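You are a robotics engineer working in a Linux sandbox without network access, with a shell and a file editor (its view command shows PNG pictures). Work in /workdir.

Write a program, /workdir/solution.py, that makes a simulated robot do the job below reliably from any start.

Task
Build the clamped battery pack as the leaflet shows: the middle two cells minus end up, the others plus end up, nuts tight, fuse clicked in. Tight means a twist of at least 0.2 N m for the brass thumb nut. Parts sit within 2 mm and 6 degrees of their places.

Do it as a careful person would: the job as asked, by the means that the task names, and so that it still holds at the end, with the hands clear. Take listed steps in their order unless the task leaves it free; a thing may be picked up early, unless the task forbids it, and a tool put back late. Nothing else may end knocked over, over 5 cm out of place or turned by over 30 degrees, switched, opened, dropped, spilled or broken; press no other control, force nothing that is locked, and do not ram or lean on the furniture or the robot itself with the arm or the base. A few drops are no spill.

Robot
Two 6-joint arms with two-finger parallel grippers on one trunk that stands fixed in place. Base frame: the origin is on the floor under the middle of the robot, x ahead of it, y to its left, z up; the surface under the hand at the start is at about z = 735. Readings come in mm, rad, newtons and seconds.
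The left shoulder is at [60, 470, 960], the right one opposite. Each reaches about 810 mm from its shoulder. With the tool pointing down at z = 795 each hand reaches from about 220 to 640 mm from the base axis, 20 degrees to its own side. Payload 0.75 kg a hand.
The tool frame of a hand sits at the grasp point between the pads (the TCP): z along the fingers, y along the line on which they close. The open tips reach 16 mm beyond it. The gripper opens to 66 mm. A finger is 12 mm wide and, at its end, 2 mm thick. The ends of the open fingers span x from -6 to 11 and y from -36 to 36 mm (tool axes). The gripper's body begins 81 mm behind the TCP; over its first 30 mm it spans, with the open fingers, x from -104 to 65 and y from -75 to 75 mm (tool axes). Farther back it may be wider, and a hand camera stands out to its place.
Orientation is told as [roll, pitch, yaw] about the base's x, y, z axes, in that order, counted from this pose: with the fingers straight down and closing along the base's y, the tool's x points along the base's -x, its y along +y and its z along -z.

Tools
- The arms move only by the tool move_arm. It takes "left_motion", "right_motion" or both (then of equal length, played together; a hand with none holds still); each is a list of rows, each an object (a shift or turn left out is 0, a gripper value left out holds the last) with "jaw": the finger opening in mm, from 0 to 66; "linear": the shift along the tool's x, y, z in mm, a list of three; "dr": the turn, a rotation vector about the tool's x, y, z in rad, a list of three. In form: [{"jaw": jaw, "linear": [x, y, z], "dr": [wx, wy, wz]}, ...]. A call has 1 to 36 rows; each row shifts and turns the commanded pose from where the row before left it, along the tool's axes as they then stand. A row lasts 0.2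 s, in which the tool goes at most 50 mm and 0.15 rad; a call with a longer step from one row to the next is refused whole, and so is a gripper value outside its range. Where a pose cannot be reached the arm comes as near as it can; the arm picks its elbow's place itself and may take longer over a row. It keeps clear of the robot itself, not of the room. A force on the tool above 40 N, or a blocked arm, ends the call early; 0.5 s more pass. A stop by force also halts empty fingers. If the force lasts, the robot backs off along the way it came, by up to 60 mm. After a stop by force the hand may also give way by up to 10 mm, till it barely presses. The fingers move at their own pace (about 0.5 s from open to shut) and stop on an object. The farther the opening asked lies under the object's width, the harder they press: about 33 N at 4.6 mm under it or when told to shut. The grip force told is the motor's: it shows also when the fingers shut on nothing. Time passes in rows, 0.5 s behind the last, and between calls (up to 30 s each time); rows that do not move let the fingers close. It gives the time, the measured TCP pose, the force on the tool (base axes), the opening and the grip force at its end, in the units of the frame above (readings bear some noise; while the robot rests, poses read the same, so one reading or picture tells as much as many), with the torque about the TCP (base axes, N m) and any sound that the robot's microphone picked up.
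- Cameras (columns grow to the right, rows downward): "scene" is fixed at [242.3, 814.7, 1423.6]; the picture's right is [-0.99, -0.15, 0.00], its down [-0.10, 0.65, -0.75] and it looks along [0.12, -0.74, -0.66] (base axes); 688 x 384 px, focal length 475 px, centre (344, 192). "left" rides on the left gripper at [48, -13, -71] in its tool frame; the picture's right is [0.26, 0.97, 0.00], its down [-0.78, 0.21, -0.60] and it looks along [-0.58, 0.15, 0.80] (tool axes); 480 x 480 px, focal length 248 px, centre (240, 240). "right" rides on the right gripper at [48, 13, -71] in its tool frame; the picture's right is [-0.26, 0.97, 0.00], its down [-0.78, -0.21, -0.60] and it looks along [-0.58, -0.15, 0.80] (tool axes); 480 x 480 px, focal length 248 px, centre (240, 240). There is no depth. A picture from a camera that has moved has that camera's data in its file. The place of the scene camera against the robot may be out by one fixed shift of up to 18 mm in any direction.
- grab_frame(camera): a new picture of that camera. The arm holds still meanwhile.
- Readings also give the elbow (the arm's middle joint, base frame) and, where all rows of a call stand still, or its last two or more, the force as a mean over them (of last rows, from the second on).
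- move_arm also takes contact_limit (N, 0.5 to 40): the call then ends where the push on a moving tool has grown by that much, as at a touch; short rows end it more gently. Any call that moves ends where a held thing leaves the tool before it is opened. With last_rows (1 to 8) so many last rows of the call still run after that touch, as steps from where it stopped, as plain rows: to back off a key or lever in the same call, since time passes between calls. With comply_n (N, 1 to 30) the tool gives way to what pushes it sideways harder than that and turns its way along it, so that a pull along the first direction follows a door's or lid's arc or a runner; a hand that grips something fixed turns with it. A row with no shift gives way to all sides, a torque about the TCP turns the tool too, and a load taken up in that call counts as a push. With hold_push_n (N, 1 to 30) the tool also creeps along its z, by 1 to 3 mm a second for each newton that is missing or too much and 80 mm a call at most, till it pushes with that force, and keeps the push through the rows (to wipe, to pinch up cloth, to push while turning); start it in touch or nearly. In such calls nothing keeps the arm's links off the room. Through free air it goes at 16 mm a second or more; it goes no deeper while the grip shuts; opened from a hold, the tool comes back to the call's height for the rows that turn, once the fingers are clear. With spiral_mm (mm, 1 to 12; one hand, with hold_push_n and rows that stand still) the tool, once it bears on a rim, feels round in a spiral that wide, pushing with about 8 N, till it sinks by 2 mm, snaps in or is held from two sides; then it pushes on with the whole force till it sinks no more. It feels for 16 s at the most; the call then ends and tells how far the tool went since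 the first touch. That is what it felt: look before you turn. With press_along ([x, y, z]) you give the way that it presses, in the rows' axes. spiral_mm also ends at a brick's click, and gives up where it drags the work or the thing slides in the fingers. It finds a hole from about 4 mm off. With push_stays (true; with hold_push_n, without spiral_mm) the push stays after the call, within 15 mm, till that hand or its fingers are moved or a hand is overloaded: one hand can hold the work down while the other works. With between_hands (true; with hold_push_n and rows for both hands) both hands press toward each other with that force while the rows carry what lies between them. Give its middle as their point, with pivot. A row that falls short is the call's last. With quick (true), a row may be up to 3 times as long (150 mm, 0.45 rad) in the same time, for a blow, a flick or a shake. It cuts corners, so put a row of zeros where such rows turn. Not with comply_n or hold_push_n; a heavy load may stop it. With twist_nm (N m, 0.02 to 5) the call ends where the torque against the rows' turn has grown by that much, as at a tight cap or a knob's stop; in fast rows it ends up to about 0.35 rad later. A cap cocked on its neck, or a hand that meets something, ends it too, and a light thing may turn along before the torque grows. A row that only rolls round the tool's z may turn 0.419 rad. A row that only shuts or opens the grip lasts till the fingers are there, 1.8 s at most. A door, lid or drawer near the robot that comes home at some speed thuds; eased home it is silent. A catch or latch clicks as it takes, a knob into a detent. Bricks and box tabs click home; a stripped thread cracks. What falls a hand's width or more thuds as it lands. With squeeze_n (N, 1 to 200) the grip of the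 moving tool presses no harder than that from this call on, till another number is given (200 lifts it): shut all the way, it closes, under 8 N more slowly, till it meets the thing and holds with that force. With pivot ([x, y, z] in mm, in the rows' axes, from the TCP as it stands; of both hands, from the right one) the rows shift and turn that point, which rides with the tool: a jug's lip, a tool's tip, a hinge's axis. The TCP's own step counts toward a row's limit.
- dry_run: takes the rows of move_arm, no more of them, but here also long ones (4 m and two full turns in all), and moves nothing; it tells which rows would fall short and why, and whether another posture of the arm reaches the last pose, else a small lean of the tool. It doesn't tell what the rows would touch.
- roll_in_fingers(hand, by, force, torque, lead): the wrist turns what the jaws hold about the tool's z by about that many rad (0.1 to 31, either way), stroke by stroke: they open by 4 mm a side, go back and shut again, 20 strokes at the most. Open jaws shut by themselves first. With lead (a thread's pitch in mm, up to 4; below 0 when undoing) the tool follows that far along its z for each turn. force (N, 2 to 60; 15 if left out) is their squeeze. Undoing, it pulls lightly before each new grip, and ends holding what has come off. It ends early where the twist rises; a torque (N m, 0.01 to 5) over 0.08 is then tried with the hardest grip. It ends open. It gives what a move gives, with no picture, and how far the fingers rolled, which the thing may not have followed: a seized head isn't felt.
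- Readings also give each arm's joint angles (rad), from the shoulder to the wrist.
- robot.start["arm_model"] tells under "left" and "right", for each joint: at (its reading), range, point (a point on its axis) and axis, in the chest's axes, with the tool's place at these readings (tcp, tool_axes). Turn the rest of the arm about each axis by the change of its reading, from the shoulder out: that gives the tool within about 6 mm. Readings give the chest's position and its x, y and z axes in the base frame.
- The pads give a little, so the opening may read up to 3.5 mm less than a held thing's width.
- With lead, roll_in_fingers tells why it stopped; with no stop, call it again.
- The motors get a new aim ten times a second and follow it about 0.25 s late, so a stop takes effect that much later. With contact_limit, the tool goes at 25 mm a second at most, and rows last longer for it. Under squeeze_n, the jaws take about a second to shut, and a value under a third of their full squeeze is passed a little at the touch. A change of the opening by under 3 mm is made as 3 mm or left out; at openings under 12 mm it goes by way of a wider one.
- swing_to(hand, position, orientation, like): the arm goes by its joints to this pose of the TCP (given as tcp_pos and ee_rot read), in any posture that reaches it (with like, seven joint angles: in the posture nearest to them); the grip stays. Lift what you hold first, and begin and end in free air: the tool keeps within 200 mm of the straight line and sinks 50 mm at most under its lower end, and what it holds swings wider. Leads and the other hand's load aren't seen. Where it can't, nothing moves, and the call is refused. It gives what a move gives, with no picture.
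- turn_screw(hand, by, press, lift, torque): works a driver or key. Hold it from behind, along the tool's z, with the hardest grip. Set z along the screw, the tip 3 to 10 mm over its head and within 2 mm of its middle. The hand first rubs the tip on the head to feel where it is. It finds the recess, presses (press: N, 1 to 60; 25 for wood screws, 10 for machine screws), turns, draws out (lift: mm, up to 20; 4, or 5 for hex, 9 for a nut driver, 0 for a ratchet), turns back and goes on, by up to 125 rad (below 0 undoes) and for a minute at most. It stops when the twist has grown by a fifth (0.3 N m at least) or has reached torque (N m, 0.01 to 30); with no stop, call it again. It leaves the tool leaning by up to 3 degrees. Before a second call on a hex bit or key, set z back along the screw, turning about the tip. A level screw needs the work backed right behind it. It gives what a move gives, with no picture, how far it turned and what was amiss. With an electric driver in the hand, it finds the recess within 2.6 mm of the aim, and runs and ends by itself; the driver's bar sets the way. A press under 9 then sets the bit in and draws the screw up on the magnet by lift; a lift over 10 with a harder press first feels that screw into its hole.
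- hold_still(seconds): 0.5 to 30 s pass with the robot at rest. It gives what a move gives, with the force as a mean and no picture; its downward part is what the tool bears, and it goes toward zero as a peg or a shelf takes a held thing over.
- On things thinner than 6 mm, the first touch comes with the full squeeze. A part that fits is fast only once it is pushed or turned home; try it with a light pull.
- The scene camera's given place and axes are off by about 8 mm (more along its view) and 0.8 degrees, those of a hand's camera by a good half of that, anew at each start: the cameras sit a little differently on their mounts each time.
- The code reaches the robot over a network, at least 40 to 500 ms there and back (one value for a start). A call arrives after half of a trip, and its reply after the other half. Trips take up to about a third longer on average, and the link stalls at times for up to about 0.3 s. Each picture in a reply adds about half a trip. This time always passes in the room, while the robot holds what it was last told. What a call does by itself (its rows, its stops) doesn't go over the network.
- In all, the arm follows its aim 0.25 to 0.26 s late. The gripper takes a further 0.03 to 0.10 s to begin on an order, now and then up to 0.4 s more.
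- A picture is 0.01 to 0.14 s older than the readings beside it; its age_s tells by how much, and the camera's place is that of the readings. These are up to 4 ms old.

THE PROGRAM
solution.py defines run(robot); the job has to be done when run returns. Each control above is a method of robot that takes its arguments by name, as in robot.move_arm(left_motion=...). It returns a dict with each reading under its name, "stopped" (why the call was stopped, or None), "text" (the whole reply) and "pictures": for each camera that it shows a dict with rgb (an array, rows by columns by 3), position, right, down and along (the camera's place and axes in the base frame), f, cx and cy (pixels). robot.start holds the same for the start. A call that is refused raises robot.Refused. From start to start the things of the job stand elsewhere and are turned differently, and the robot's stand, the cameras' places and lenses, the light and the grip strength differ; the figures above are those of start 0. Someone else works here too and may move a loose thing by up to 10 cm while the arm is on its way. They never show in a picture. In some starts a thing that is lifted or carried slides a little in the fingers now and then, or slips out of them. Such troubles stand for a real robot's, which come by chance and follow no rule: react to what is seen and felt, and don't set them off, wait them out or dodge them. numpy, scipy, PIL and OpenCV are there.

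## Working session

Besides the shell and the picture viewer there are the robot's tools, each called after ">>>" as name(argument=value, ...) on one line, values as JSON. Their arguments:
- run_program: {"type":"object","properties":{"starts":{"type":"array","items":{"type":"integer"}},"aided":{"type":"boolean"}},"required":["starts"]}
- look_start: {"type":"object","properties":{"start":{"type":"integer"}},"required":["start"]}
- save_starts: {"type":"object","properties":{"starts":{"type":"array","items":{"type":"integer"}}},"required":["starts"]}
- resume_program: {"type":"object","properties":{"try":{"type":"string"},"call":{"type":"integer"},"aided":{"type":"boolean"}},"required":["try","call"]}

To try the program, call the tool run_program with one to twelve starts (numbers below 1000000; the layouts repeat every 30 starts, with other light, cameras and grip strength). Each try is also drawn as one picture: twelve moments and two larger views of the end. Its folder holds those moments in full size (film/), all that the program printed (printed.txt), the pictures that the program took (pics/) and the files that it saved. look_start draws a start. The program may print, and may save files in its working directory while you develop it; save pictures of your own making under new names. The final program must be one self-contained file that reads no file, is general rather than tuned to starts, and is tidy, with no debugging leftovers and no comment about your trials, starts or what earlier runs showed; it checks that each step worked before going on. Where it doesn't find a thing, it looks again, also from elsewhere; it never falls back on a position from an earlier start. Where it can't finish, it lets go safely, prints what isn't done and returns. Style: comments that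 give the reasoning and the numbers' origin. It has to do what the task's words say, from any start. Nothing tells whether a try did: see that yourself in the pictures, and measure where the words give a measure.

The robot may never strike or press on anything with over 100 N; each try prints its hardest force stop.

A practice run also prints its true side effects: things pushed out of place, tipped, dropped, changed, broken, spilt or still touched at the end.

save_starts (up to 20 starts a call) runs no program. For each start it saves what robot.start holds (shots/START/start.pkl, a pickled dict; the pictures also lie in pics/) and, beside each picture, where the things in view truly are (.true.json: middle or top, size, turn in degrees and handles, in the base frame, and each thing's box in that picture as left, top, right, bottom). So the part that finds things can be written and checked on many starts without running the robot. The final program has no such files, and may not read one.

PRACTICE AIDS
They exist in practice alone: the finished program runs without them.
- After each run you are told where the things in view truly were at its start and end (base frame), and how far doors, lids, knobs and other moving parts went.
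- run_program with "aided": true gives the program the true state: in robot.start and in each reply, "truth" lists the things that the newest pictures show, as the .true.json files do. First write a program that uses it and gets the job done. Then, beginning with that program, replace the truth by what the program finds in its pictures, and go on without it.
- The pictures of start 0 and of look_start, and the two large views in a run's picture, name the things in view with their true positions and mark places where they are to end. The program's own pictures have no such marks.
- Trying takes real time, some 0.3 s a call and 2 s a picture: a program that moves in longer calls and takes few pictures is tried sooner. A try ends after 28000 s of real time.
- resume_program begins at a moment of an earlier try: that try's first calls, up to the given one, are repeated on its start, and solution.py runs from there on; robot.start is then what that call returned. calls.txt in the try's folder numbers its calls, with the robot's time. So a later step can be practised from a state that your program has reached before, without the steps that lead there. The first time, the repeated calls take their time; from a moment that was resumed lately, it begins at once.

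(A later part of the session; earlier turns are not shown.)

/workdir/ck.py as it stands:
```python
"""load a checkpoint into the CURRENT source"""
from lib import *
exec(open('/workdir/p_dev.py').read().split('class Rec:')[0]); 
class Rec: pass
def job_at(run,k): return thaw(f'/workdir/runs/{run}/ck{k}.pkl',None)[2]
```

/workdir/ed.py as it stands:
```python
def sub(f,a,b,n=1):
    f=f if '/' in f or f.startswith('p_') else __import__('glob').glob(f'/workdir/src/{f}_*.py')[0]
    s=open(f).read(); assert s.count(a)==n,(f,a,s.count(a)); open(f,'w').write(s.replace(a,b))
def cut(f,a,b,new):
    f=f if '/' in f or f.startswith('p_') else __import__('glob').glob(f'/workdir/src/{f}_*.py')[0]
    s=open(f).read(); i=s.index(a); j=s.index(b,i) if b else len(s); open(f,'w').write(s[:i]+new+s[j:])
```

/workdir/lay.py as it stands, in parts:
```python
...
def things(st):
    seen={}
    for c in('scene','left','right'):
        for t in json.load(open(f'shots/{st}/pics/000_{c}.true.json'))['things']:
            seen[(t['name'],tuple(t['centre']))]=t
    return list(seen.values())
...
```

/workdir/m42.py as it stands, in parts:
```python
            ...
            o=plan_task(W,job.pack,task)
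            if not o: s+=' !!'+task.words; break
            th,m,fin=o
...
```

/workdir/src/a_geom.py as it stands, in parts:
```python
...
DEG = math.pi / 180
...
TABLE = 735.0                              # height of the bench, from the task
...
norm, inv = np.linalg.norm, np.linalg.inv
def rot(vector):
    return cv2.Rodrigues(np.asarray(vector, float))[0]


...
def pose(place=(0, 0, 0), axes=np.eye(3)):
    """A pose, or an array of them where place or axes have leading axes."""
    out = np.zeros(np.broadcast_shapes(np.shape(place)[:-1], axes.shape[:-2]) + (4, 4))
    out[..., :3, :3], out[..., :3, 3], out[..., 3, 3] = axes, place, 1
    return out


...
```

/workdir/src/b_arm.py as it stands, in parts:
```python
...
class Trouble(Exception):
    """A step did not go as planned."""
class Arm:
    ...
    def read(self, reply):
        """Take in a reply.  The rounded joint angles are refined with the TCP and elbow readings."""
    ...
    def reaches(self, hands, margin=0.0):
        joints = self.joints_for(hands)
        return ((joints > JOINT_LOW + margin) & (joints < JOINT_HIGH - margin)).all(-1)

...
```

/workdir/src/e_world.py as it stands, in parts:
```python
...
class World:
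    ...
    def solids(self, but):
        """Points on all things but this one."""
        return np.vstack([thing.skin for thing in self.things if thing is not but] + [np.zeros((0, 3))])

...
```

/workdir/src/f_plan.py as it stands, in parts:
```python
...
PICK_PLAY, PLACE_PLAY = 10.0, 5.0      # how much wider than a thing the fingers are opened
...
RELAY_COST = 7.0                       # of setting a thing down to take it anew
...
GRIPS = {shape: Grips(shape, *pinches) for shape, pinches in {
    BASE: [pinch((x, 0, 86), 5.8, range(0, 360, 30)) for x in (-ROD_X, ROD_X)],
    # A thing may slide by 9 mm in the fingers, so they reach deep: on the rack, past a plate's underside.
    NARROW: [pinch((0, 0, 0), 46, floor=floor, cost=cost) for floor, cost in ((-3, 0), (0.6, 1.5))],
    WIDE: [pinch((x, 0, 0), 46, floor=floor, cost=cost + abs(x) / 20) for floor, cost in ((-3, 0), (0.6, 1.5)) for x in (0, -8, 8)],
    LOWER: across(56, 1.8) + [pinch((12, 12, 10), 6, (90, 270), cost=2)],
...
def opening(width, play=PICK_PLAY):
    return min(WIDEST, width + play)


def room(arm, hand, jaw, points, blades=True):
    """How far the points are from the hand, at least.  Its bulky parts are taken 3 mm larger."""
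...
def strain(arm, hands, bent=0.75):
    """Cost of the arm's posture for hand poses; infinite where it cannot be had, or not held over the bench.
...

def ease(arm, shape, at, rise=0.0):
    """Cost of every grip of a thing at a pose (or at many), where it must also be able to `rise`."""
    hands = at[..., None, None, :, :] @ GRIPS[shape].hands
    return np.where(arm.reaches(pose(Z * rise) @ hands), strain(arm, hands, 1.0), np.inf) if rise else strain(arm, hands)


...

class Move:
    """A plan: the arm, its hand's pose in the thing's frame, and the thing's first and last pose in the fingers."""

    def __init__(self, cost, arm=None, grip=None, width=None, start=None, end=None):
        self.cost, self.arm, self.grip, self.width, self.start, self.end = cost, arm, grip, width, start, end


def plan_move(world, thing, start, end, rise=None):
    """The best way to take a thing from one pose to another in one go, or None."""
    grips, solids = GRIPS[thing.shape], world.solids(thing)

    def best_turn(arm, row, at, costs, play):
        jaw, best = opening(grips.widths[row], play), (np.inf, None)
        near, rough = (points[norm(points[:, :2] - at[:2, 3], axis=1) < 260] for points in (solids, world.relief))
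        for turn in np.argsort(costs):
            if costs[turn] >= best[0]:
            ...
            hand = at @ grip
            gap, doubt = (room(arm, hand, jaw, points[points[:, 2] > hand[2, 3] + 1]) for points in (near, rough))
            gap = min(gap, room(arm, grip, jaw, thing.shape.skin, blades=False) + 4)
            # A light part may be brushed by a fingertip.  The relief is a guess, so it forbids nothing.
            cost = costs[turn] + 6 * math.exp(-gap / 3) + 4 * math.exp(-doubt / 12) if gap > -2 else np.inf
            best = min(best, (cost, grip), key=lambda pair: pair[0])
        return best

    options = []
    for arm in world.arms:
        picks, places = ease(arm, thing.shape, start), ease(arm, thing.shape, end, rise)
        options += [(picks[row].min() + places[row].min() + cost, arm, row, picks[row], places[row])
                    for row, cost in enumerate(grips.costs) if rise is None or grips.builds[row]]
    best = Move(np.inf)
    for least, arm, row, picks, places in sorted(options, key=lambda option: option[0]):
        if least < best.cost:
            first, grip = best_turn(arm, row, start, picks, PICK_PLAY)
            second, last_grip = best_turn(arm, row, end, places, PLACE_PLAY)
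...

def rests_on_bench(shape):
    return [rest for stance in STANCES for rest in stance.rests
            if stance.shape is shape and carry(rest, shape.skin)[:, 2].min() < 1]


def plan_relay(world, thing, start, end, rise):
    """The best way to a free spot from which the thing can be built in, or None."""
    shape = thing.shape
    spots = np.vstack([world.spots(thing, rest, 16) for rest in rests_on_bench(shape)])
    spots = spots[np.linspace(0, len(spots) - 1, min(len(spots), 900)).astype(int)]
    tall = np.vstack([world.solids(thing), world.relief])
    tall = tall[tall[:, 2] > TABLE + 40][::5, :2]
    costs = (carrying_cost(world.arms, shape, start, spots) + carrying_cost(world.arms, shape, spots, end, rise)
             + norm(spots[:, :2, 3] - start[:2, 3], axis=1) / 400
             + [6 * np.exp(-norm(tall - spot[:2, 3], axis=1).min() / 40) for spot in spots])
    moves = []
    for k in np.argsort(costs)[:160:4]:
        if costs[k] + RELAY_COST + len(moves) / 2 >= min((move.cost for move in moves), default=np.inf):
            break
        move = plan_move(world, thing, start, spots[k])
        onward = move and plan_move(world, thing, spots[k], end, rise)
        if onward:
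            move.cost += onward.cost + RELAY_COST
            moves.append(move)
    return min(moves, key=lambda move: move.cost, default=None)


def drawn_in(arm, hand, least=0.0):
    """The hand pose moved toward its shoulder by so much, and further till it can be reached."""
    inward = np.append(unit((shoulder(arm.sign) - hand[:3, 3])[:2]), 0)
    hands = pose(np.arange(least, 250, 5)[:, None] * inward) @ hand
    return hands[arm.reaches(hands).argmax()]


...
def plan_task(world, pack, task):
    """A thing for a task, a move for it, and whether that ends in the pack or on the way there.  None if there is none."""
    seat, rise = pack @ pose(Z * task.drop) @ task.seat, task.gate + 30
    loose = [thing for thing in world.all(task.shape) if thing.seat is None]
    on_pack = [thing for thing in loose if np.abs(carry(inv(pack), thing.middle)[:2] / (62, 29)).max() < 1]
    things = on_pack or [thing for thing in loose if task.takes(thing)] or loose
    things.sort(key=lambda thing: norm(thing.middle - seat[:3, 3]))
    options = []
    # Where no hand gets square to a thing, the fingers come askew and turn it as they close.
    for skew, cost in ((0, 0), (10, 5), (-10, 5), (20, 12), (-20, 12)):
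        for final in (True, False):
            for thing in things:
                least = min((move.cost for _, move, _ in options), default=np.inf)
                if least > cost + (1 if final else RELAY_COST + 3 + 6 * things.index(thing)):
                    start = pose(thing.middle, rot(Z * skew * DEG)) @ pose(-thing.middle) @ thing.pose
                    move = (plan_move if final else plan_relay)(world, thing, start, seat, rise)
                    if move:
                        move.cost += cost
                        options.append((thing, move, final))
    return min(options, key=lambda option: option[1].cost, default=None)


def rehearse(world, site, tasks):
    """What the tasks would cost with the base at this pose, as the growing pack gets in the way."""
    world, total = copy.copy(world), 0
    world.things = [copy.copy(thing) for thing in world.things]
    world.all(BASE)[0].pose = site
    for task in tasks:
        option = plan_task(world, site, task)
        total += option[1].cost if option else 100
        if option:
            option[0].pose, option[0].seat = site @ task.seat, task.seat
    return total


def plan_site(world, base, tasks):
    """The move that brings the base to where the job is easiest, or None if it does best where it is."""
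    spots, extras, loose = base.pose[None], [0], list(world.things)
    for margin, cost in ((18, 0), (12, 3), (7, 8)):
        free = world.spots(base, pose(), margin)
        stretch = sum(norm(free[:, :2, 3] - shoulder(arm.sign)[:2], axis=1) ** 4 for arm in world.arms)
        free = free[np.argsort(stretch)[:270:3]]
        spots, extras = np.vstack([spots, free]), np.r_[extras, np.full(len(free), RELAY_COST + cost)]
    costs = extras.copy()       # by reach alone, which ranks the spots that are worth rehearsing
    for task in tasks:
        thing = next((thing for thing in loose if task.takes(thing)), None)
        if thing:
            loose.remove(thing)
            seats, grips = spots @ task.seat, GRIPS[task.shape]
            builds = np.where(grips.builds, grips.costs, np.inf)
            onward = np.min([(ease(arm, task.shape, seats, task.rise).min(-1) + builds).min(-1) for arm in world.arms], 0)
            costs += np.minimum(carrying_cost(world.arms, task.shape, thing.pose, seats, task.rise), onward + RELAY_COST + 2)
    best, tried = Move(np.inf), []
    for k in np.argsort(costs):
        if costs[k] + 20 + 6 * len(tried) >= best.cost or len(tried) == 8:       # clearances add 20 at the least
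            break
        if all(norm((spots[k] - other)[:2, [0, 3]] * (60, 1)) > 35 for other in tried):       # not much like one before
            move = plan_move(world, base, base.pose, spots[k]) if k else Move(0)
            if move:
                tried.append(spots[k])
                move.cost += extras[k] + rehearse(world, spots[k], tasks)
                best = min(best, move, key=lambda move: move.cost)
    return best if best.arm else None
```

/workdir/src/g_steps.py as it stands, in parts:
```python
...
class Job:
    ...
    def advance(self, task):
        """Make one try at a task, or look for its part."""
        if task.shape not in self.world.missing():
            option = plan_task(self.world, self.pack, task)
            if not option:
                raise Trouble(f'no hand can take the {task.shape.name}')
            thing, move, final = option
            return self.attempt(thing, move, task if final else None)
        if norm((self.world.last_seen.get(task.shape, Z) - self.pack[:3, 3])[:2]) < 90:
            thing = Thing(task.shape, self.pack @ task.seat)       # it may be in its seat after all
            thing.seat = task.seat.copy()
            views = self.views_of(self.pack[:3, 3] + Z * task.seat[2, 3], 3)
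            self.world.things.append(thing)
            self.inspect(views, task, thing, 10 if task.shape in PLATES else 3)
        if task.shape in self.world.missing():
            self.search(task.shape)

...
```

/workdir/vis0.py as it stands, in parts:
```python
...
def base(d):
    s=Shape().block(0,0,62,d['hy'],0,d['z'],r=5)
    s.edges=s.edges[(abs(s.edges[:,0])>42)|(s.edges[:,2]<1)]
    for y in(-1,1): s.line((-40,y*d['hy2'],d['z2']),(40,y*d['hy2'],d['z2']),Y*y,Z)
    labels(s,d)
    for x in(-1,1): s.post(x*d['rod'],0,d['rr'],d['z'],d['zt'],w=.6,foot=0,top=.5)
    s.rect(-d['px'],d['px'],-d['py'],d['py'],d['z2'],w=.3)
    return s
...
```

```bash
cd /workdir && export OMP_NUM_THREADS=1 OPENBLAS_NUM_THREADS=1 && pkill -f m42.py; cat > e5.py <<'EOF'
from ed import *
cut('f',"def ease(","class Move:",'''def ease(arm, shape, at, rise=None):
    """Cost of the posture for every grip of a thing at a pose (or at many).

    With a `rise` the pose is its seat, and the arm has to reach so far above that, too.
    """
    hands = at[..., None, None, :, :] @ GRIPS[shape].hands
    if rise is None:
        return strain(arm, hands)
    return np.where(arm.reaches(pose(Z * rise) @ hands) & GRIPS[shape].builds[:, None], strain(arm, hands, 1.0), np.inf)


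''')
cut('f',"def plan_move(","def rests_on_bench(",'''class Station:
    """A pose at which a thing is taken or let go, and what each way to hold it there costs."""

    def __init__(self, world, thing, at, rise=None):
        self.shape, self.pose, self.play = thing.shape, at, PICK_PLAY if rise is None else PLACE_PLAY
        self.postures = {arm: ease(arm, thing.shape, at, rise) for arm in world.arms}
        self.around = [points[norm(points[:, :2] - at[:2, 3], axis=1) < 260] for points in (world.solids(thing), world.relief)]
        self.best_turn = functools.cache(self.best_turn)

    def best_turn(self, arm, row):
        """Cost and hand pose of the best among the turns of one grip, by posture and room."""
        grips, postures = GRIPS[self.shape], self.postures[arm][row]
        jaw, best = opening(grips.widths[row], self.play), (np.inf, None)
        for turn in np.argsort(postures):
            if postures[turn] >= best[0]:
                break
            grip = grips.hands[row, turn]
            hand = self.pose @ grip
            gap, doubt = (room(arm, hand, jaw, points[points[:, 2] > hand[2, 3] + 1]) for points in self.around)
            gap = min(gap, room(arm, grip, jaw, self.shape.skin, blades=False) + 4)
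            # A light part may be brushed by a fingertip.  The relief is a guess, so it forbids nothing.
            cost = postures[turn] + 6 * math.exp(-gap / 3) + 4 * math.exp(-doubt / 12) if gap > -2 else np.inf
            best = min(best, (cost, grip), key=lambda pair: pair[0])
        return best


def plan_move(start, end):
    """The best way to take a thing from one station to another in one go.  Its cost is infinite if there is none."""
    grips, best = GRIPS[start.shape], Move(np.inf)
    for arm in start.postures:
        bounds = start.postures[arm].min(1) + end.postures[arm].min(1) + grips.costs
        for row in np.argsort(bounds):
            if bounds[row] >= best.cost:
                break
            (first, grip), (second, last_grip) = start.best_turn(arm, row), end.best_turn(arm, row)
            if first + second + grips.costs[row] < best.cost:
                best = Move(first + second + grips.costs[row], arm, grip, grips.widths[row], start.pose,
                            end.pose @ last_grip @ inv(grip))
    return best


''')
cut('f',"def plan_relay(","def drawn_in(",'''def relay_spots(world, thing):
    """Free spots for a thing, what it costs to have it stand near tall things there, and each arm's postures."""
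    spots = np.vstack([world.spots(thing, rest, 16) for rest in rests_on_bench(thing.shape)])
    spots = spots[np.linspace(0, len(spots) - 1, min(len(spots), 700)).astype(int)]
    tall = np.vstack([world.solids(thing), world.relief])
    tall = tall[tall[:, 2] > TABLE + 40][::5, :2]
    crowding = np.array([6 * np.exp(-norm(tall - spot[:2, 3], axis=1).min() / 40) for spot in spots])
    return spots, crowding, {arm: ease(arm, thing.shape, spots).min(-1) for arm in world.arms}


def plan_relay(world, thing, start, end, spots, crowding, postures):
    """The best way to a free spot from which the thing can be built in."""
    grips, best = GRIPS[thing.shape], Move(np.inf)
    costs = RELAY_COST + crowding + norm(spots[:, :2, 3] - start.pose[:2, 3], axis=1) / 400
    for station in (start, end):
        rows = {arm: [station.best_turn(arm, row)[0] for row in range(len(grips.costs))] for arm in world.arms}
        costs += np.min([(postures[arm] + rows[arm] + grips.costs).min(-1) for arm in world.arms], 0)
    for tried, k in enumerate(np.argsort(costs)[:160:4]):
        if costs[k] + tried / 3 >= best.cost:
            break
        spot = Station(world, thing, spots[k])
        move = plan_move(start, spot)
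        move.cost += plan_move(spot, end).cost + RELAY_COST
        best = min(best, move, key=lambda move: move.cost)
    return best


''')
cut('f',"    options = []\n    # Where no hand","def rehearse(",'''    end = Station(world, things[0], seat, rise)
    spots, best = functools.cache(lambda thing: relay_spots(world, thing)), (None, Move(np.inf), False)
    # Where no hand gets square to a thing, the fingers come askew and turn it as they close.
    for skew, cost in ((0, 0), (10, 5), (-10, 5), (20, 12), (-20, 12)):
        starts = functools.cache(lambda thing: Station(
            world, thing, pose(thing.middle, rot(Z * skew * DEG)) @ pose(-thing.middle) @ thing.pose))
        for final in (True, False):
            for rank, thing in enumerate(things):
                if best[1].cost > cost + (1 if final else RELAY_COST + 3 + 6 * rank):
                    move = plan_move(starts(thing), end) if final else plan_relay(world, thing, starts(thing), end, *spots(thing))
                    move.cost += cost
                    best = min(best, (thing, move, final), key=lambda option: option[1].cost)
    return best


''')
sub('f',"or on the way there.  None if there is none.","or on the way there.  No thing if there is none.")
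sub('f',"""        option = plan_task(world, site, task)
        total += option[1].cost if option else 100
        if option:
            option[0].pose, option[0].seat = site @ task.seat, task.seat
""","""        thing, move, _ = plan_task(world, site, task)
        total += min(move.cost, 100)
        if thing:
            thing.pose, thing.seat = site @ task.seat, task.seat
""")
cut('f',"            seats, grips = spots @","    best, tried",'''            direct = relayed = np.inf
            for arm in world.arms:
                onward = ease(arm, task.shape, spots @ task.seat, task.rise).min(-1) + GRIPS[task.shape].costs
                direct = np.minimum(direct, (onward + ease(arm, task.shape, thing.pose).min(-1)).min(-1))
                relayed = np.minimum(relayed, onward.min(-1) + RELAY_COST + 2)
            costs += np.minimum(direct, relayed)
''')
sub('f',"best, tried = Move(np.inf), []","best, tried, start = Move(np.inf), [], Station(world, base, base.pose)")
sub('f',"""            move = plan_move(world, base, base.pose, spots[k]) if k else Move(0)
            if move:
""","""            move = plan_move(start, Station(world, base, spots[k])) if k else Move(0)
            if move.cost < np.inf:
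""")
sub('g',"""            option = plan_task(self.world, self.pack, task)
            if not option:
                raise Trouble(f'no hand can take the {task.shape.name}')
            thing, move, final = option
""","""            thing, move, final = plan_task(self.world, self.pack, task)
            if not thing:
                raise Trouble(f'no hand can take the {task.shape.name}')
""")
s=open('m42.py').read().replace("if not o:","if not o[0]:"); open('m42.py','w').write(s)
EOF
python3 e5.py; (timeout 500 python3 m42.py 19 > v/o1.txt 2>&1 &) ; timeout 500 python3 m42.py 3 14 17 > v/o2.txt 2>&1; sleep 5; cat v/o1.txt v/o2.txt
```

```text
   reh [301. -28.] -90 37
   reh [301. -52.] 90 40
3 base [413. 167.] -> [301. -28.] -90 l45.1 29s  nL0/1 wL0/3 lR10/2 cR0/1 cR0/1 cR0/2 c^R0/7 cR0/1 c^R10/7 sR0/1 sR0/1 uL0/1 wL0/1 nL10/2 tL26/4 nR0/1 nR0/1 fR10/1 35s
   reh [349.  80.] -135 73
   reh [325.  56.] 45 64
   reh [385. 104.] -135 78
14 base [533. -10.] -> [325.  56.] 45 l80.6 41s  nL0/2 wL0/3 lL10/5 cR10/1 cR10/3 cR0/2 c^R0/7 cR10/2 c^R18/8 sL0/1 sR18/7 uL10/1 wL0/1 nL18/8 tL0/2 nR0/1 n~R26/11 nL0/1 fR10/1 48s
   reh [444. 101.] -90 77
   reh [433. 116.] 180 63
   reh [421. 104.] 112 61
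17 base [444. 101.] -> [421. 104.] 112 l68.8 40s  nL0/2 wL0/3 lL10/2 cL0/1 cL0/1 cL0/2 c^L0/6 cL0/1 c^L10/7 sL0/1 sL10/1 uL0/1 wL0/1 nL0/1 tL10/1 n~R10/9 nL0/1 n~L34/12 nL0/1 fR36/9 47s
```

```bash
cd /workdir; cat v/o1.txt; ps aux | grep -v grep | grep -E "m42|python" | head; ls; wc src/*.py
```

```text
agent     8249  0.0  0.0   7696  3192 ?        S    15:45   0:00 timeout 500 python3 m42.py 19
an.py
build.py
cal010.pkl
ck.py
col.pkl
dev.json
dev0.py
e1.py
e2.py
e3.py
e4.py
e5.py
ed.py
fits006.pkl
fits007.pkl
fits009.pkl
fr.py
head.py
kin0.py
lay.py
lg.py
lib.py
m1.py
m10.py
m11.py
m12.py
m13.py
m14.py
m15.py
m16.py
m17.py
m18.py
m19.py
m2.py
m20.py
m21.py
m22.py
m23.py
m24.py
m25.py
m26.py
m27.py
m28.py
m29.py
m3.py
m30.py
m31.py
m32.py
m33.py
m34.py
m35.py
m36.py
m37.py
m38.py
m39.py
m4.py
m40.py
m41.py
m42.py
m43.py
m5.py
m6.py
m7.py
m8.py
m9.py
mont.py
mounts010.pkl
p_body.py
p_dev.py
p_exp.py
p_exp_nut1.py
p_fuse.py
p_pulse.py
p_round.py
p_survey.py
pics
plot.py
rec.py
rp.py
runs
sc.py
sh.py
shots
solution.py
src
src_bak1
start0
t1.py
t2.py
t3.py
t4.py
t5.py
t6.py
t7.py
t8.py
tcp.py
tr.py
tri.py
tw.sh
v
vis0.py
    82    312   2459 src/a_geom.py
   247   1651  12812 src/b_arm.py
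   260   2002  14275 src/c_shapes.py
   362   2762  21310 src/d_vision.py
   201   1311  10740 src/e_world.py
   308   2503  17875 src/f_plan.py
   616   3889  31405 src/g_steps.py
  2076  14430 110876 total
```

```bash
cd /workdir; cat src/f_plan.py; cat m42.py
```

```text
# ---------------------------------------------------------------------------
# Planning: which hand takes a thing, how, and by what way.
# Costs have no unit.  For scale, leaning the hand by 20 degrees costs 1.
# ---------------------------------------------------------------------------
LEANS = np.array([0, 10, 18, 26, 34, 41, 47]) * DEG
STEEP_LEANS = np.r_[LEANS, np.array([54, 70, 90]) * DEG]       # for what may be found lying on its side
PICK_PLAY, PLACE_PLAY = 10.0, 5.0      # how much wider than a thing the fingers are opened
HOVER = 45.0                           # from this far back a thing is looked at before it is taken
RELAY_COST = 7.0                       # of setting a thing down to take it anew
# The rest of the hand in its own frame, as measured in pictures of it: rail, camera, stalk, housing and wrist.
HAND_BOXES = np.array([[(-31.3, -77, -116), (11.7, 77, -84.7)], [(40, -25, -108), (62, -3, -86)],
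                       [(10, -20, -105), (50, 8, -97)], [(-110, -21, -149), (-68, 21, -103)],
                       [(-70, -35, -260), (35, 35, -116)]])
BLADE, KNUCKLE = (np.unique(ConvexHull(corners).equations.round(6), axis=0) for corners in finger_hulls(0)[::2])
HAND_CORNERS = np.vstack([grid(*box.T) for box in HAND_BOXES[[0, 1, 3, 4]]])
TRUNK = 190, 885       # the robot keeps its hands off its trunk's front (x) and top (z); 15 and 30 mm are added


class Grips:
    """The ways to hold a shape.  `hands[i, k]` is the hand's pose in its frame; k runs over its symmetries."""

    def __init__(self, shape, *pinches):
        rows = [row for pinch in pinches for row in pinch]
        turns = {1: 1, 2: 2, 0: 16}[shape.ends]
        symmetries = self.turns = pose(axes=about(2, np.arange(turns) * 2 * math.pi / turns))
        if shape is SLEEVE:
            symmetries = np.vstack([symmetries, symmetries @ pose(Z * 46, rot(X * math.pi))])
        hands, self.widths, self.costs, self.leans = map(np.array, zip(*rows))
        self.hands = symmetries @ hands[:, None]
        # A nut has to be held square to be screwed on, and a frame held by its holes cannot be built in.
        self.builds = (self.leans == 0) if shape is NUT else self.costs < 2
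        if shape in PLATES:      # leaning fingers get only a corner onto 4 mm of copper
            self.costs += 2 * (self.leans / (20 * DEG)) ** 2
            self.builds &= np.abs(self.leans) < 20 * DEG
        if shape is FUSE:        # the camera looks 27 degrees off the fingers; from straight above, no tilt shows
            self.costs += 4 * np.exp(-((self.leans - 27 * DEG) / (18 * DEG)) ** 2)


def pinch(point, width, yaws=(0,), floor=0.0, cost=0.0, past=4.0, leans=LEANS, frame=pose()):
    """Grips that close across y (turned by a yaw) at a point, leaning either way about the line of closing.

    The tips reach `past` the point, but their corners, 4.9 mm to each side, stay above `floor`.
    """
    for yaw, lean in grid(np.array(yaws) * DEG, np.r_[leans, -leans[1:]]):
        hand = pose(point, rot(Z * yaw) @ rot(Y * lean) @ POINT_DOWN) @ pose(Z * past)
        hand[2, 3] = max(hand[2, 3], floor + 4.9 * abs(math.sin(lean)))
        yield frame @ hand, width, cost, lean


def across(width, floor, yaws=(0,), shifts=(0, -9, 9, -26, 26)):
    """Pinches of a flat part's sides; off its middle, it is more apt to tip in the fingers."""
    return [pinch((x, 0, floor), width, yaws, floor, abs(x) / 20) for x in shifts]


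GRIPS = {shape: Grips(shape, *pinches) for shape, pinches in {
    BASE: [pinch((x, 0, 86), 5.8, range(0, 360, 30)) for x in (-ROD_X, ROD_X)],
    # A thing may slide by 9 mm in the fingers, so they reach deep: on the rack, past a plate's underside.
    NARROW: [pinch((0, 0, 0), 46, floor=floor, cost=cost) for floor, cost in ((-3, 0), (0.6, 1.5))],
    WIDE: [pinch((x, 0, 0), 46, floor=floor, cost=cost + abs(x) / 20) for floor, cost in ((-3, 0), (0.6, 1.5)) for x in (0, -8, 8)],
    LOWER: across(56, 1.8) + [pinch((12, 12, 10), 6, (90, 270), cost=2)],
    UPPER: across(56, 1.0, (0, 180)) + [pinch((-12, 12, 5), 7.7, (90, 270), 1.0, cost=2)],
    TERMINAL: across(56, 1.2, (0, 180)) + [pinch((0, 0, 13), 14, (0, 180), 9.5, 0.3),
                                           pinch((0, 0, 13), 34, (90, 270), 9.5, 0.6)],
    CELL: [pinch((0, 0, z), 18, cost=cost, leans=STEEP_LEANS, frame=frame)
           for z, cost in ((52, 0), (57, 1.9)) for frame in (pose(), END_OVER_END)],
    SLEEVE: [pinch((0, 0, 36), 16, leans=STEEP_LEANS)],
    # The wrist rolls about the TCP, so that and not the middle of the fingertips goes over the nut's axis.
    NUT: [pinch((-TCP_TO_HAND[0, 3], 0, 7), NUT_WIDTH, floor=3)],
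    # A fuse that lies flat is taken by its ends, leaning one way, and stood up by leaning the other way.
    # If it lies too far off for that, it is first fetched: leaning over its blades, or by its top and the blades' tips.
    FUSE: [pinch((x, 0, 23), 8.7, cost=abs(x) / 7, leans=STEEP_LEANS) for x in (0, -7, 7)]
    + [pinch((0, 0, z), 28.6, [90], cost=cost, past=past, leans=np.r_[STEEP_LEANS, 108 * DEG, 126 * DEG])
       for z, past, cost in ((22, 4, 0.5), (19, 0, 1.5))]
    + [pinch((0, 0, 4), 30, (0, 180), 1.0, 5, frame=pose((0, -4.35, 15), rot(-X * 90 * DEG)))],
}.items()}


def opening(width, play=PICK_PLAY):
    return min(WIDEST, width + play)


def room(arm, hand, jaw, points, blades=True):
    """How far the points are from the hand, at least.  Its bulky parts are taken 3 mm larger."""
    points = carry(inv(hand), points) * (1, arm.sign, 1)      # the right hand mirrors the left
    points = points[(points[:, 2] < 30) & (np.abs(points[:, :2] + (25, 0)) < 115).all(1)]
    gaps = [np.maximum(low - points, points - high).max(1) - 3 for low, high in HAND_BOXES]
    points[:, 1] = np.abs(points[:, 1]) - jaw / 2
    gaps += [(points @ piece[:, :3].T + piece[:, 3]).max(1) for piece in (KNUCKLE, BLADE)[:1 + blades]]
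    return np.min(gaps, initial=30.0)


def strain(arm, hands, bent=0.75):
    """Cost of the arm's posture for hand poses; infinite where it cannot be had, or not held over the bench.

    With the elbow bent less than `bent`, the arm lands less surely.
    """
    _, _, elbow, forearm, _, roll = np.moveaxis(arm.joints_for(hands), -1, 0)
    lean = np.arccos(np.clip(-hands[..., 2, 2], -1, 1))
    cost = (lean / (20 * DEG)) ** 2 / 2 + (np.maximum(bent - elbow, 0) / 0.3) ** 2 + forearm ** 2 / 2 + roll ** 2 / 20
    x, z = (hands[..., k, :].astype('f4') @ np.c_[HAND_CORNERS * (1, arm.sign, 1), np.ones(len(HAND_CORNERS))].T.astype('f4')
            for k in (0, 2))
    clear = (z > np.where(x < TRUNK[0], TRUNK[1], TABLE + 8)).all(-1) & (hands[..., 2, 3] - 4.9 * np.sin(lean) > TABLE + 0.3)
    level = np.abs(hands[..., 2, 1]) < 0.1       # both fingertips at one height
    return np.where(arm.reaches(hands, 0.015) & clear & level & (lean < 60 * DEG), cost, np.inf)


def ease(arm, shape, at, rise=None):
    """Cost of the posture for every grip of a thing at a pose (or at many).

    With a `rise` the pose is its seat, and the arm has to reach so far above that, too.
    """
    hands = at[..., None, None, :, :] @ GRIPS[shape].hands
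    if rise is None:
        return strain(arm, hands)
    return np.where(arm.reaches(pose(Z * rise) @ hands) & GRIPS[shape].builds[:, None], strain(arm, hands, 1.0), np.inf)


class Move:
    """A plan: the arm, its hand's pose in the thing's frame, and the thing's first and last pose in the fingers."""

    def __init__(self, cost, arm=None, grip=None, width=None, start=None, end=None):
        self.cost, self.arm, self.grip, self.width, self.start, self.end = cost, arm, grip, width, start, end


class Station:
    """A pose at which a thing is taken or let go, and what each way to hold it there costs."""

    def __init__(self, world, thing, at, rise=None):
        self.shape, self.pose, self.play = thing.shape, at, PICK_PLAY if rise is None else PLACE_PLAY
        self.postures = {arm: ease(arm, thing.shape, at, rise) for arm in world.arms}
        self.around = [points[norm(points[:, :2] - at[:2, 3], axis=1) < 260] for points in (world.solids(thing), world.relief)]
        self.best_turn = functools.cache(self.best_turn)

    def best_turn(self, arm, row):
        """Cost and hand pose of the best among the turns of one grip, by posture and room."""
        grips, postures = GRIPS[self.shape], self.postures[arm][row]
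        jaw, best = opening(grips.widths[row], self.play), (np.inf, None)
        for turn in np.argsort(postures):
            if postures[turn] >= best[0]:
                break
            grip = grips.hands[row, turn]
            hand = self.pose @ grip
            gap, doubt = (room(arm, hand, jaw, points[points[:, 2] > hand[2, 3] + 1]) for points in self.around)
            gap = min(gap, room(arm, grip, jaw, self.shape.skin, blades=False) + 4)
            # A light part may be brushed by a fingertip.  The relief is a guess, so it forbids nothing.
            cost = postures[turn] + 6 * math.exp(-gap / 3) + 4 * math.exp(-doubt / 12) if gap > -2 else np.inf
            best = min(best, (cost, grip), key=lambda pair: pair[0])
        return best


def plan_move(start, end):
    """The best way to take a thing from one station to another in one go.  Its cost is infinite if there is none."""
    grips, best = GRIPS[start.shape], Move(np.inf)
    for arm in start.postures:
        bounds = start.postures[arm].min(1) + end.postures[arm].min(1) + grips.costs
        for row in np.argsort(bounds):
            if bounds[row] >= best.cost:
                break
            (first, grip), (second, last_grip) = start.best_turn(arm, row), end.best_turn(arm, row)
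            if first + second + grips.costs[row] < best.cost:
                best = Move(first + second + grips.costs[row], arm, grip, grips.widths[row], start.pose,
                            end.pose @ last_grip @ inv(grip))
    return best


def rests_on_bench(shape):
    return [rest for stance in STANCES for rest in stance.rests
            if stance.shape is shape and carry(rest, shape.skin)[:, 2].min() < 1]


def relay_spots(world, thing):
    """Free spots for a thing, what it costs to have it stand near tall things there, and each arm's postures."""
    spots = np.vstack([world.spots(thing, rest, 16) for rest in rests_on_bench(thing.shape)])
    spots = spots[np.linspace(0, len(spots) - 1, min(len(spots), 700)).astype(int)]
    tall = np.vstack([world.solids(thing), world.relief])
    tall = tall[tall[:, 2] > TABLE + 40][::5, :2]
    crowding = np.array([6 * np.exp(-norm(tall - spot[:2, 3], axis=1).min() / 40) for spot in spots])
    return spots, crowding, {arm: ease(arm, thing.shape, spots).min(-1) for arm in world.arms}


def plan_relay(world, thing, start, end, spots, crowding, postures):
    """The best way to a free spot from which the thing can be built in."""
    grips, best = GRIPS[thing.shape], Move(np.inf)
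    costs = RELAY_COST + crowding + norm(spots[:, :2, 3] - start.pose[:2, 3], axis=1) / 400
    for station in (start, end):
        rows = {arm: [station.best_turn(arm, row)[0] for row in range(len(grips.costs))] for arm in world.arms}
        costs += np.min([(postures[arm] + rows[arm] + grips.costs).min(-1) for arm in world.arms], 0)
    for tried, k in enumerate(np.argsort(costs)[:160:4]):
        if costs[k] + tried / 3 >= best.cost:
            break
        spot = Station(world, thing, spots[k])
        move = plan_move(start, spot)
        move.cost += plan_move(spot, end).cost + RELAY_COST
        best = min(best, move, key=lambda move: move.cost)
    return best


def drawn_in(arm, hand, least=0.0):
    """The hand pose moved toward its shoulder by so much, and further till it can be reached."""
    inward = np.append(unit((shoulder(arm.sign) - hand[:3, 3])[:2]), 0)
    hands = pose(np.arange(least, 250, 5)[:, None] * inward) @ hand
    return hands[arm.reaches(hands).argmax()]


def sweep(joints):
    """Rows of joint angles through these waypoints, easing in and out of each."""
    rows = []
    for a, b in zip(joints, joints[1:]):
        # At the fastest, 0.13 rad a row, and 0.075 rad (about 40 mm) for the three joints that carry the hand.
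        count = int(np.max(np.abs(b - a) / np.repeat([0.075, 0.13], 3)) * math.pi / 2) + 2
        if np.abs(b - a).max() > 1e-3:
            rows += list(a + (b - a) * (1 - np.cos(np.linspace(0, math.pi, count + 1)[1:, None])) / 2)
    return np.array(rows or joints[-1:])


def route(world, arm, goal):
    """Rows of joint angles to a hand pose: up, across with room to spare, and down."""
    points = np.vstack([world.solids(arm.held)[::2], world.relief])
    load = carry(arm.held.grip, np.vstack(arm.held.shape.hulls)) if arm.held else np.zeros((1, 3))
    low, high = load.min(0), load.max(0)
    best = np.inf, None
    for rise, pull in grid(np.arange(0, 200, 20), [0, 50, 110]):
        cost = rise / 40 + pull / 50
        if cost >= best[0]:
            continue
        level = min(arm.hand[2, 3], goal[2, 3]) + rise
        first, last = (pose(Z * max(0, level - end[2, 3])) @ end for end in (arm.hand, goal))
        ways = arm.joints_for(np.array([drawn_in(arm, first), drawn_in(arm, first, pull),
                                        drawn_in(arm, last, pull), drawn_in(arm, last)]))
        for hand in arm.hand_at(sweep(ways)[::2]):
            near = points[norm(points[:, :2] - hand[:2, 3], axis=1) < 240]
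            seen = carry(inv(hand), near)
            gap = min(room(arm, hand, max(arm.jaw, 20), near), carry(hand, load)[:, 2].min() - TABLE - BLOCK_TOP,
                      np.maximum(low - seen, seen - high).max(1).min(initial=30))
            cost += max(0, 24 - gap) ** 2 / 40      # in motion the hand strays by 10 mm and more
        if cost < best[0]:
            best = cost, ways
    first, last = arm.hand_at(best[1][[0, -1]])
    return np.vstack([arm.straight(arm.hand, first, 20), sweep(best[1]), arm.straight(last, goal, 20)])


def plan_task(world, pack, task):
    """A thing for a task, a move for it, and whether that ends in the pack or on the way there.  No thing if there is none."""
    seat, rise = pack @ pose(Z * task.drop) @ task.seat, task.gate + 30
    loose = [thing for thing in world.all(task.shape) if thing.seat is None]
    on_pack = [thing for thing in loose if np.abs(carry(inv(pack), thing.middle)[:2] / (62, 29)).max() < 1]
    things = on_pack or [thing for thing in loose if task.takes(thing)] or loose
    things.sort(key=lambda thing: norm(thing.middle - seat[:3, 3]))
    end = Station(world, things[0], seat, rise)
    spots, best = functools.cache(lambda thing: relay_spots(world, thing)), (None, Move(np.inf), False)
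    # Where no hand gets square to a thing, the fingers come askew and turn it as they close.
    for skew, cost in ((0, 0), (10, 5), (-10, 5), (20, 12), (-20, 12)):
        starts = functools.cache(lambda thing: Station(
            world, thing, pose(thing.middle, rot(Z * skew * DEG)) @ pose(-thing.middle) @ thing.pose))
        for final in (True, False):
            for rank, thing in enumerate(things):
                if best[1].cost > cost + (1 if final else RELAY_COST + 3 + 6 * rank):
                    move = plan_move(starts(thing), end) if final else plan_relay(world, thing, starts(thing), end, *spots(thing))
                    move.cost += cost
                    best = min(best, (thing, move, final), key=lambda option: option[1].cost)
    return best


def rehearse(world, site, tasks):
    """What the tasks would cost with the base at this pose, as the growing pack gets in the way."""
    world, total = copy.copy(world), 0
    world.things = [copy.copy(thing) for thing in world.things]
    world.all(BASE)[0].pose = site
    for task in tasks:
        thing, move, _ = plan_task(world, site, task)
        total += min(move.cost, 100)
        if thing:
            thing.pose, thing.seat = site @ task.seat, task.seat
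    return total


def plan_site(world, base, tasks):
    """The move that brings the base to where the job is easiest, or None if it does best where it is."""
    spots, extras, loose = base.pose[None], [0], list(world.things)
    for margin, cost in ((18, 0), (12, 3), (7, 8)):
        free = world.spots(base, pose(), margin)
        stretch = sum(norm(free[:, :2, 3] - shoulder(arm.sign)[:2], axis=1) ** 4 for arm in world.arms)
        free = free[np.argsort(stretch)[:270:3]]
        spots, extras = np.vstack([spots, free]), np.r_[extras, np.full(len(free), RELAY_COST + cost)]
    costs = extras.copy()       # by reach alone, which ranks the spots that are worth rehearsing
    for task in tasks:
        thing = next((thing for thing in loose if task.takes(thing)), None)
        if thing:
            loose.remove(thing)
            direct = relayed = np.inf
            for arm in world.arms:
                onward = ease(arm, task.shape, spots @ task.seat, task.rise).min(-1) + GRIPS[task.shape].costs
                direct = np.minimum(direct, (onward + ease(arm, task.shape, thing.pose).min(-1)).min(-1))
                relayed = np.minimum(relayed, onward.min(-1) + RELAY_COST + 2)
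            costs += np.minimum(direct, relayed)
    best, tried, start = Move(np.inf), [], Station(world, base, base.pose)
    for k in np.argsort(costs):
        if costs[k] + 20 + 6 * len(tried) >= best.cost or len(tried) == 8:       # clearances add 20 at the least
            break
        if all(norm((spots[k] - other)[:2, [0, 3]] * (60, 1)) > 35 for other in tried):       # not much like one before
            move = plan_move(start, Station(world, base, spots[k])) if k else Move(0)
            if move.cost < np.inf:
                tried.append(spots[k])
                move.cost += extras[k] + rehearse(world, spots[k], tasks)
                best = min(best, move, key=lambda move: move.cost)
    return best if best.arm else None
"""offline plan test on surveyed layouts"""
from ck import *
import glob,lib
S=lib
_r=S.rehearse
def rh(w,site,t):
    c=_r(w,site,t); print('   reh',site[:2,3].round(),round(yaw_of(site)/DEG),round(c)); return c
S.rehearse=rh
for st in map(int,sys.argv[1:]):
    ck=sorted(glob.glob(f'runs/*_start{st}/ck-1.pkl')); ck=[c for c in ck if c[5:8]>='033']
    if ck: job=thaw(ck[-1],None)[2]; W=job.world; A=job.arms
    else:
        A,V,T,W=world010(st); W.bare,W.relief=pickle.load(open(f'v/r{st}.pkl','rb'))
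        job=object.__new__(Job); job.world=W; job.arms=A
    if W.missing(): print(st,'missing'); continue
    class VV:
        def bare(s): return W.bare
    W.chart([VV()]); t0=time.time(); base=W.all(BASE)[0]; m=plan_site(W,base,TASKS)
    s=f'{st} base {base.pose[:2,3].round()} '
    if m: base.pose=m.end; s+=f'-> {m.end[:2,3].round()} {yaw_of(m.end)/DEG:.0f} {m.arm.side[0]}{m.cost:.1f} '
    s+='%.0fs '%(time.time()-t0); base.seat=pose(); job.built=[base]; job.pack=base.pose
    for task in TASKS:
        for _ in range(3):
            o=plan_task(W,job.pack,task)
            if not o[0]: s+=' !!'+task.words; break
            th,m,fin=o
            deep='^' if (task.shape in PLATES and m.grip[2,3]>0) or (task.shape is CELL and abs(m.grip[2,3]-32.5)>19) else ''
            s+=f" {task.shape.name[:1]}{deep}{'' if fin else '~'}{m.arm.side[0].upper()}{angle_between((th.pose@m.grip)[:3,2],-Z)/DEG:.0f}/{m.cost:.0f}"; th.pose=m.end
            if fin: th.seat=inv(job.pack)@m.end; th.pose=job.pack@pose(-Z*task.drop)@th.seat; break
    print(s,'%.0fs'%(time.time()-t0),flush=True)
```

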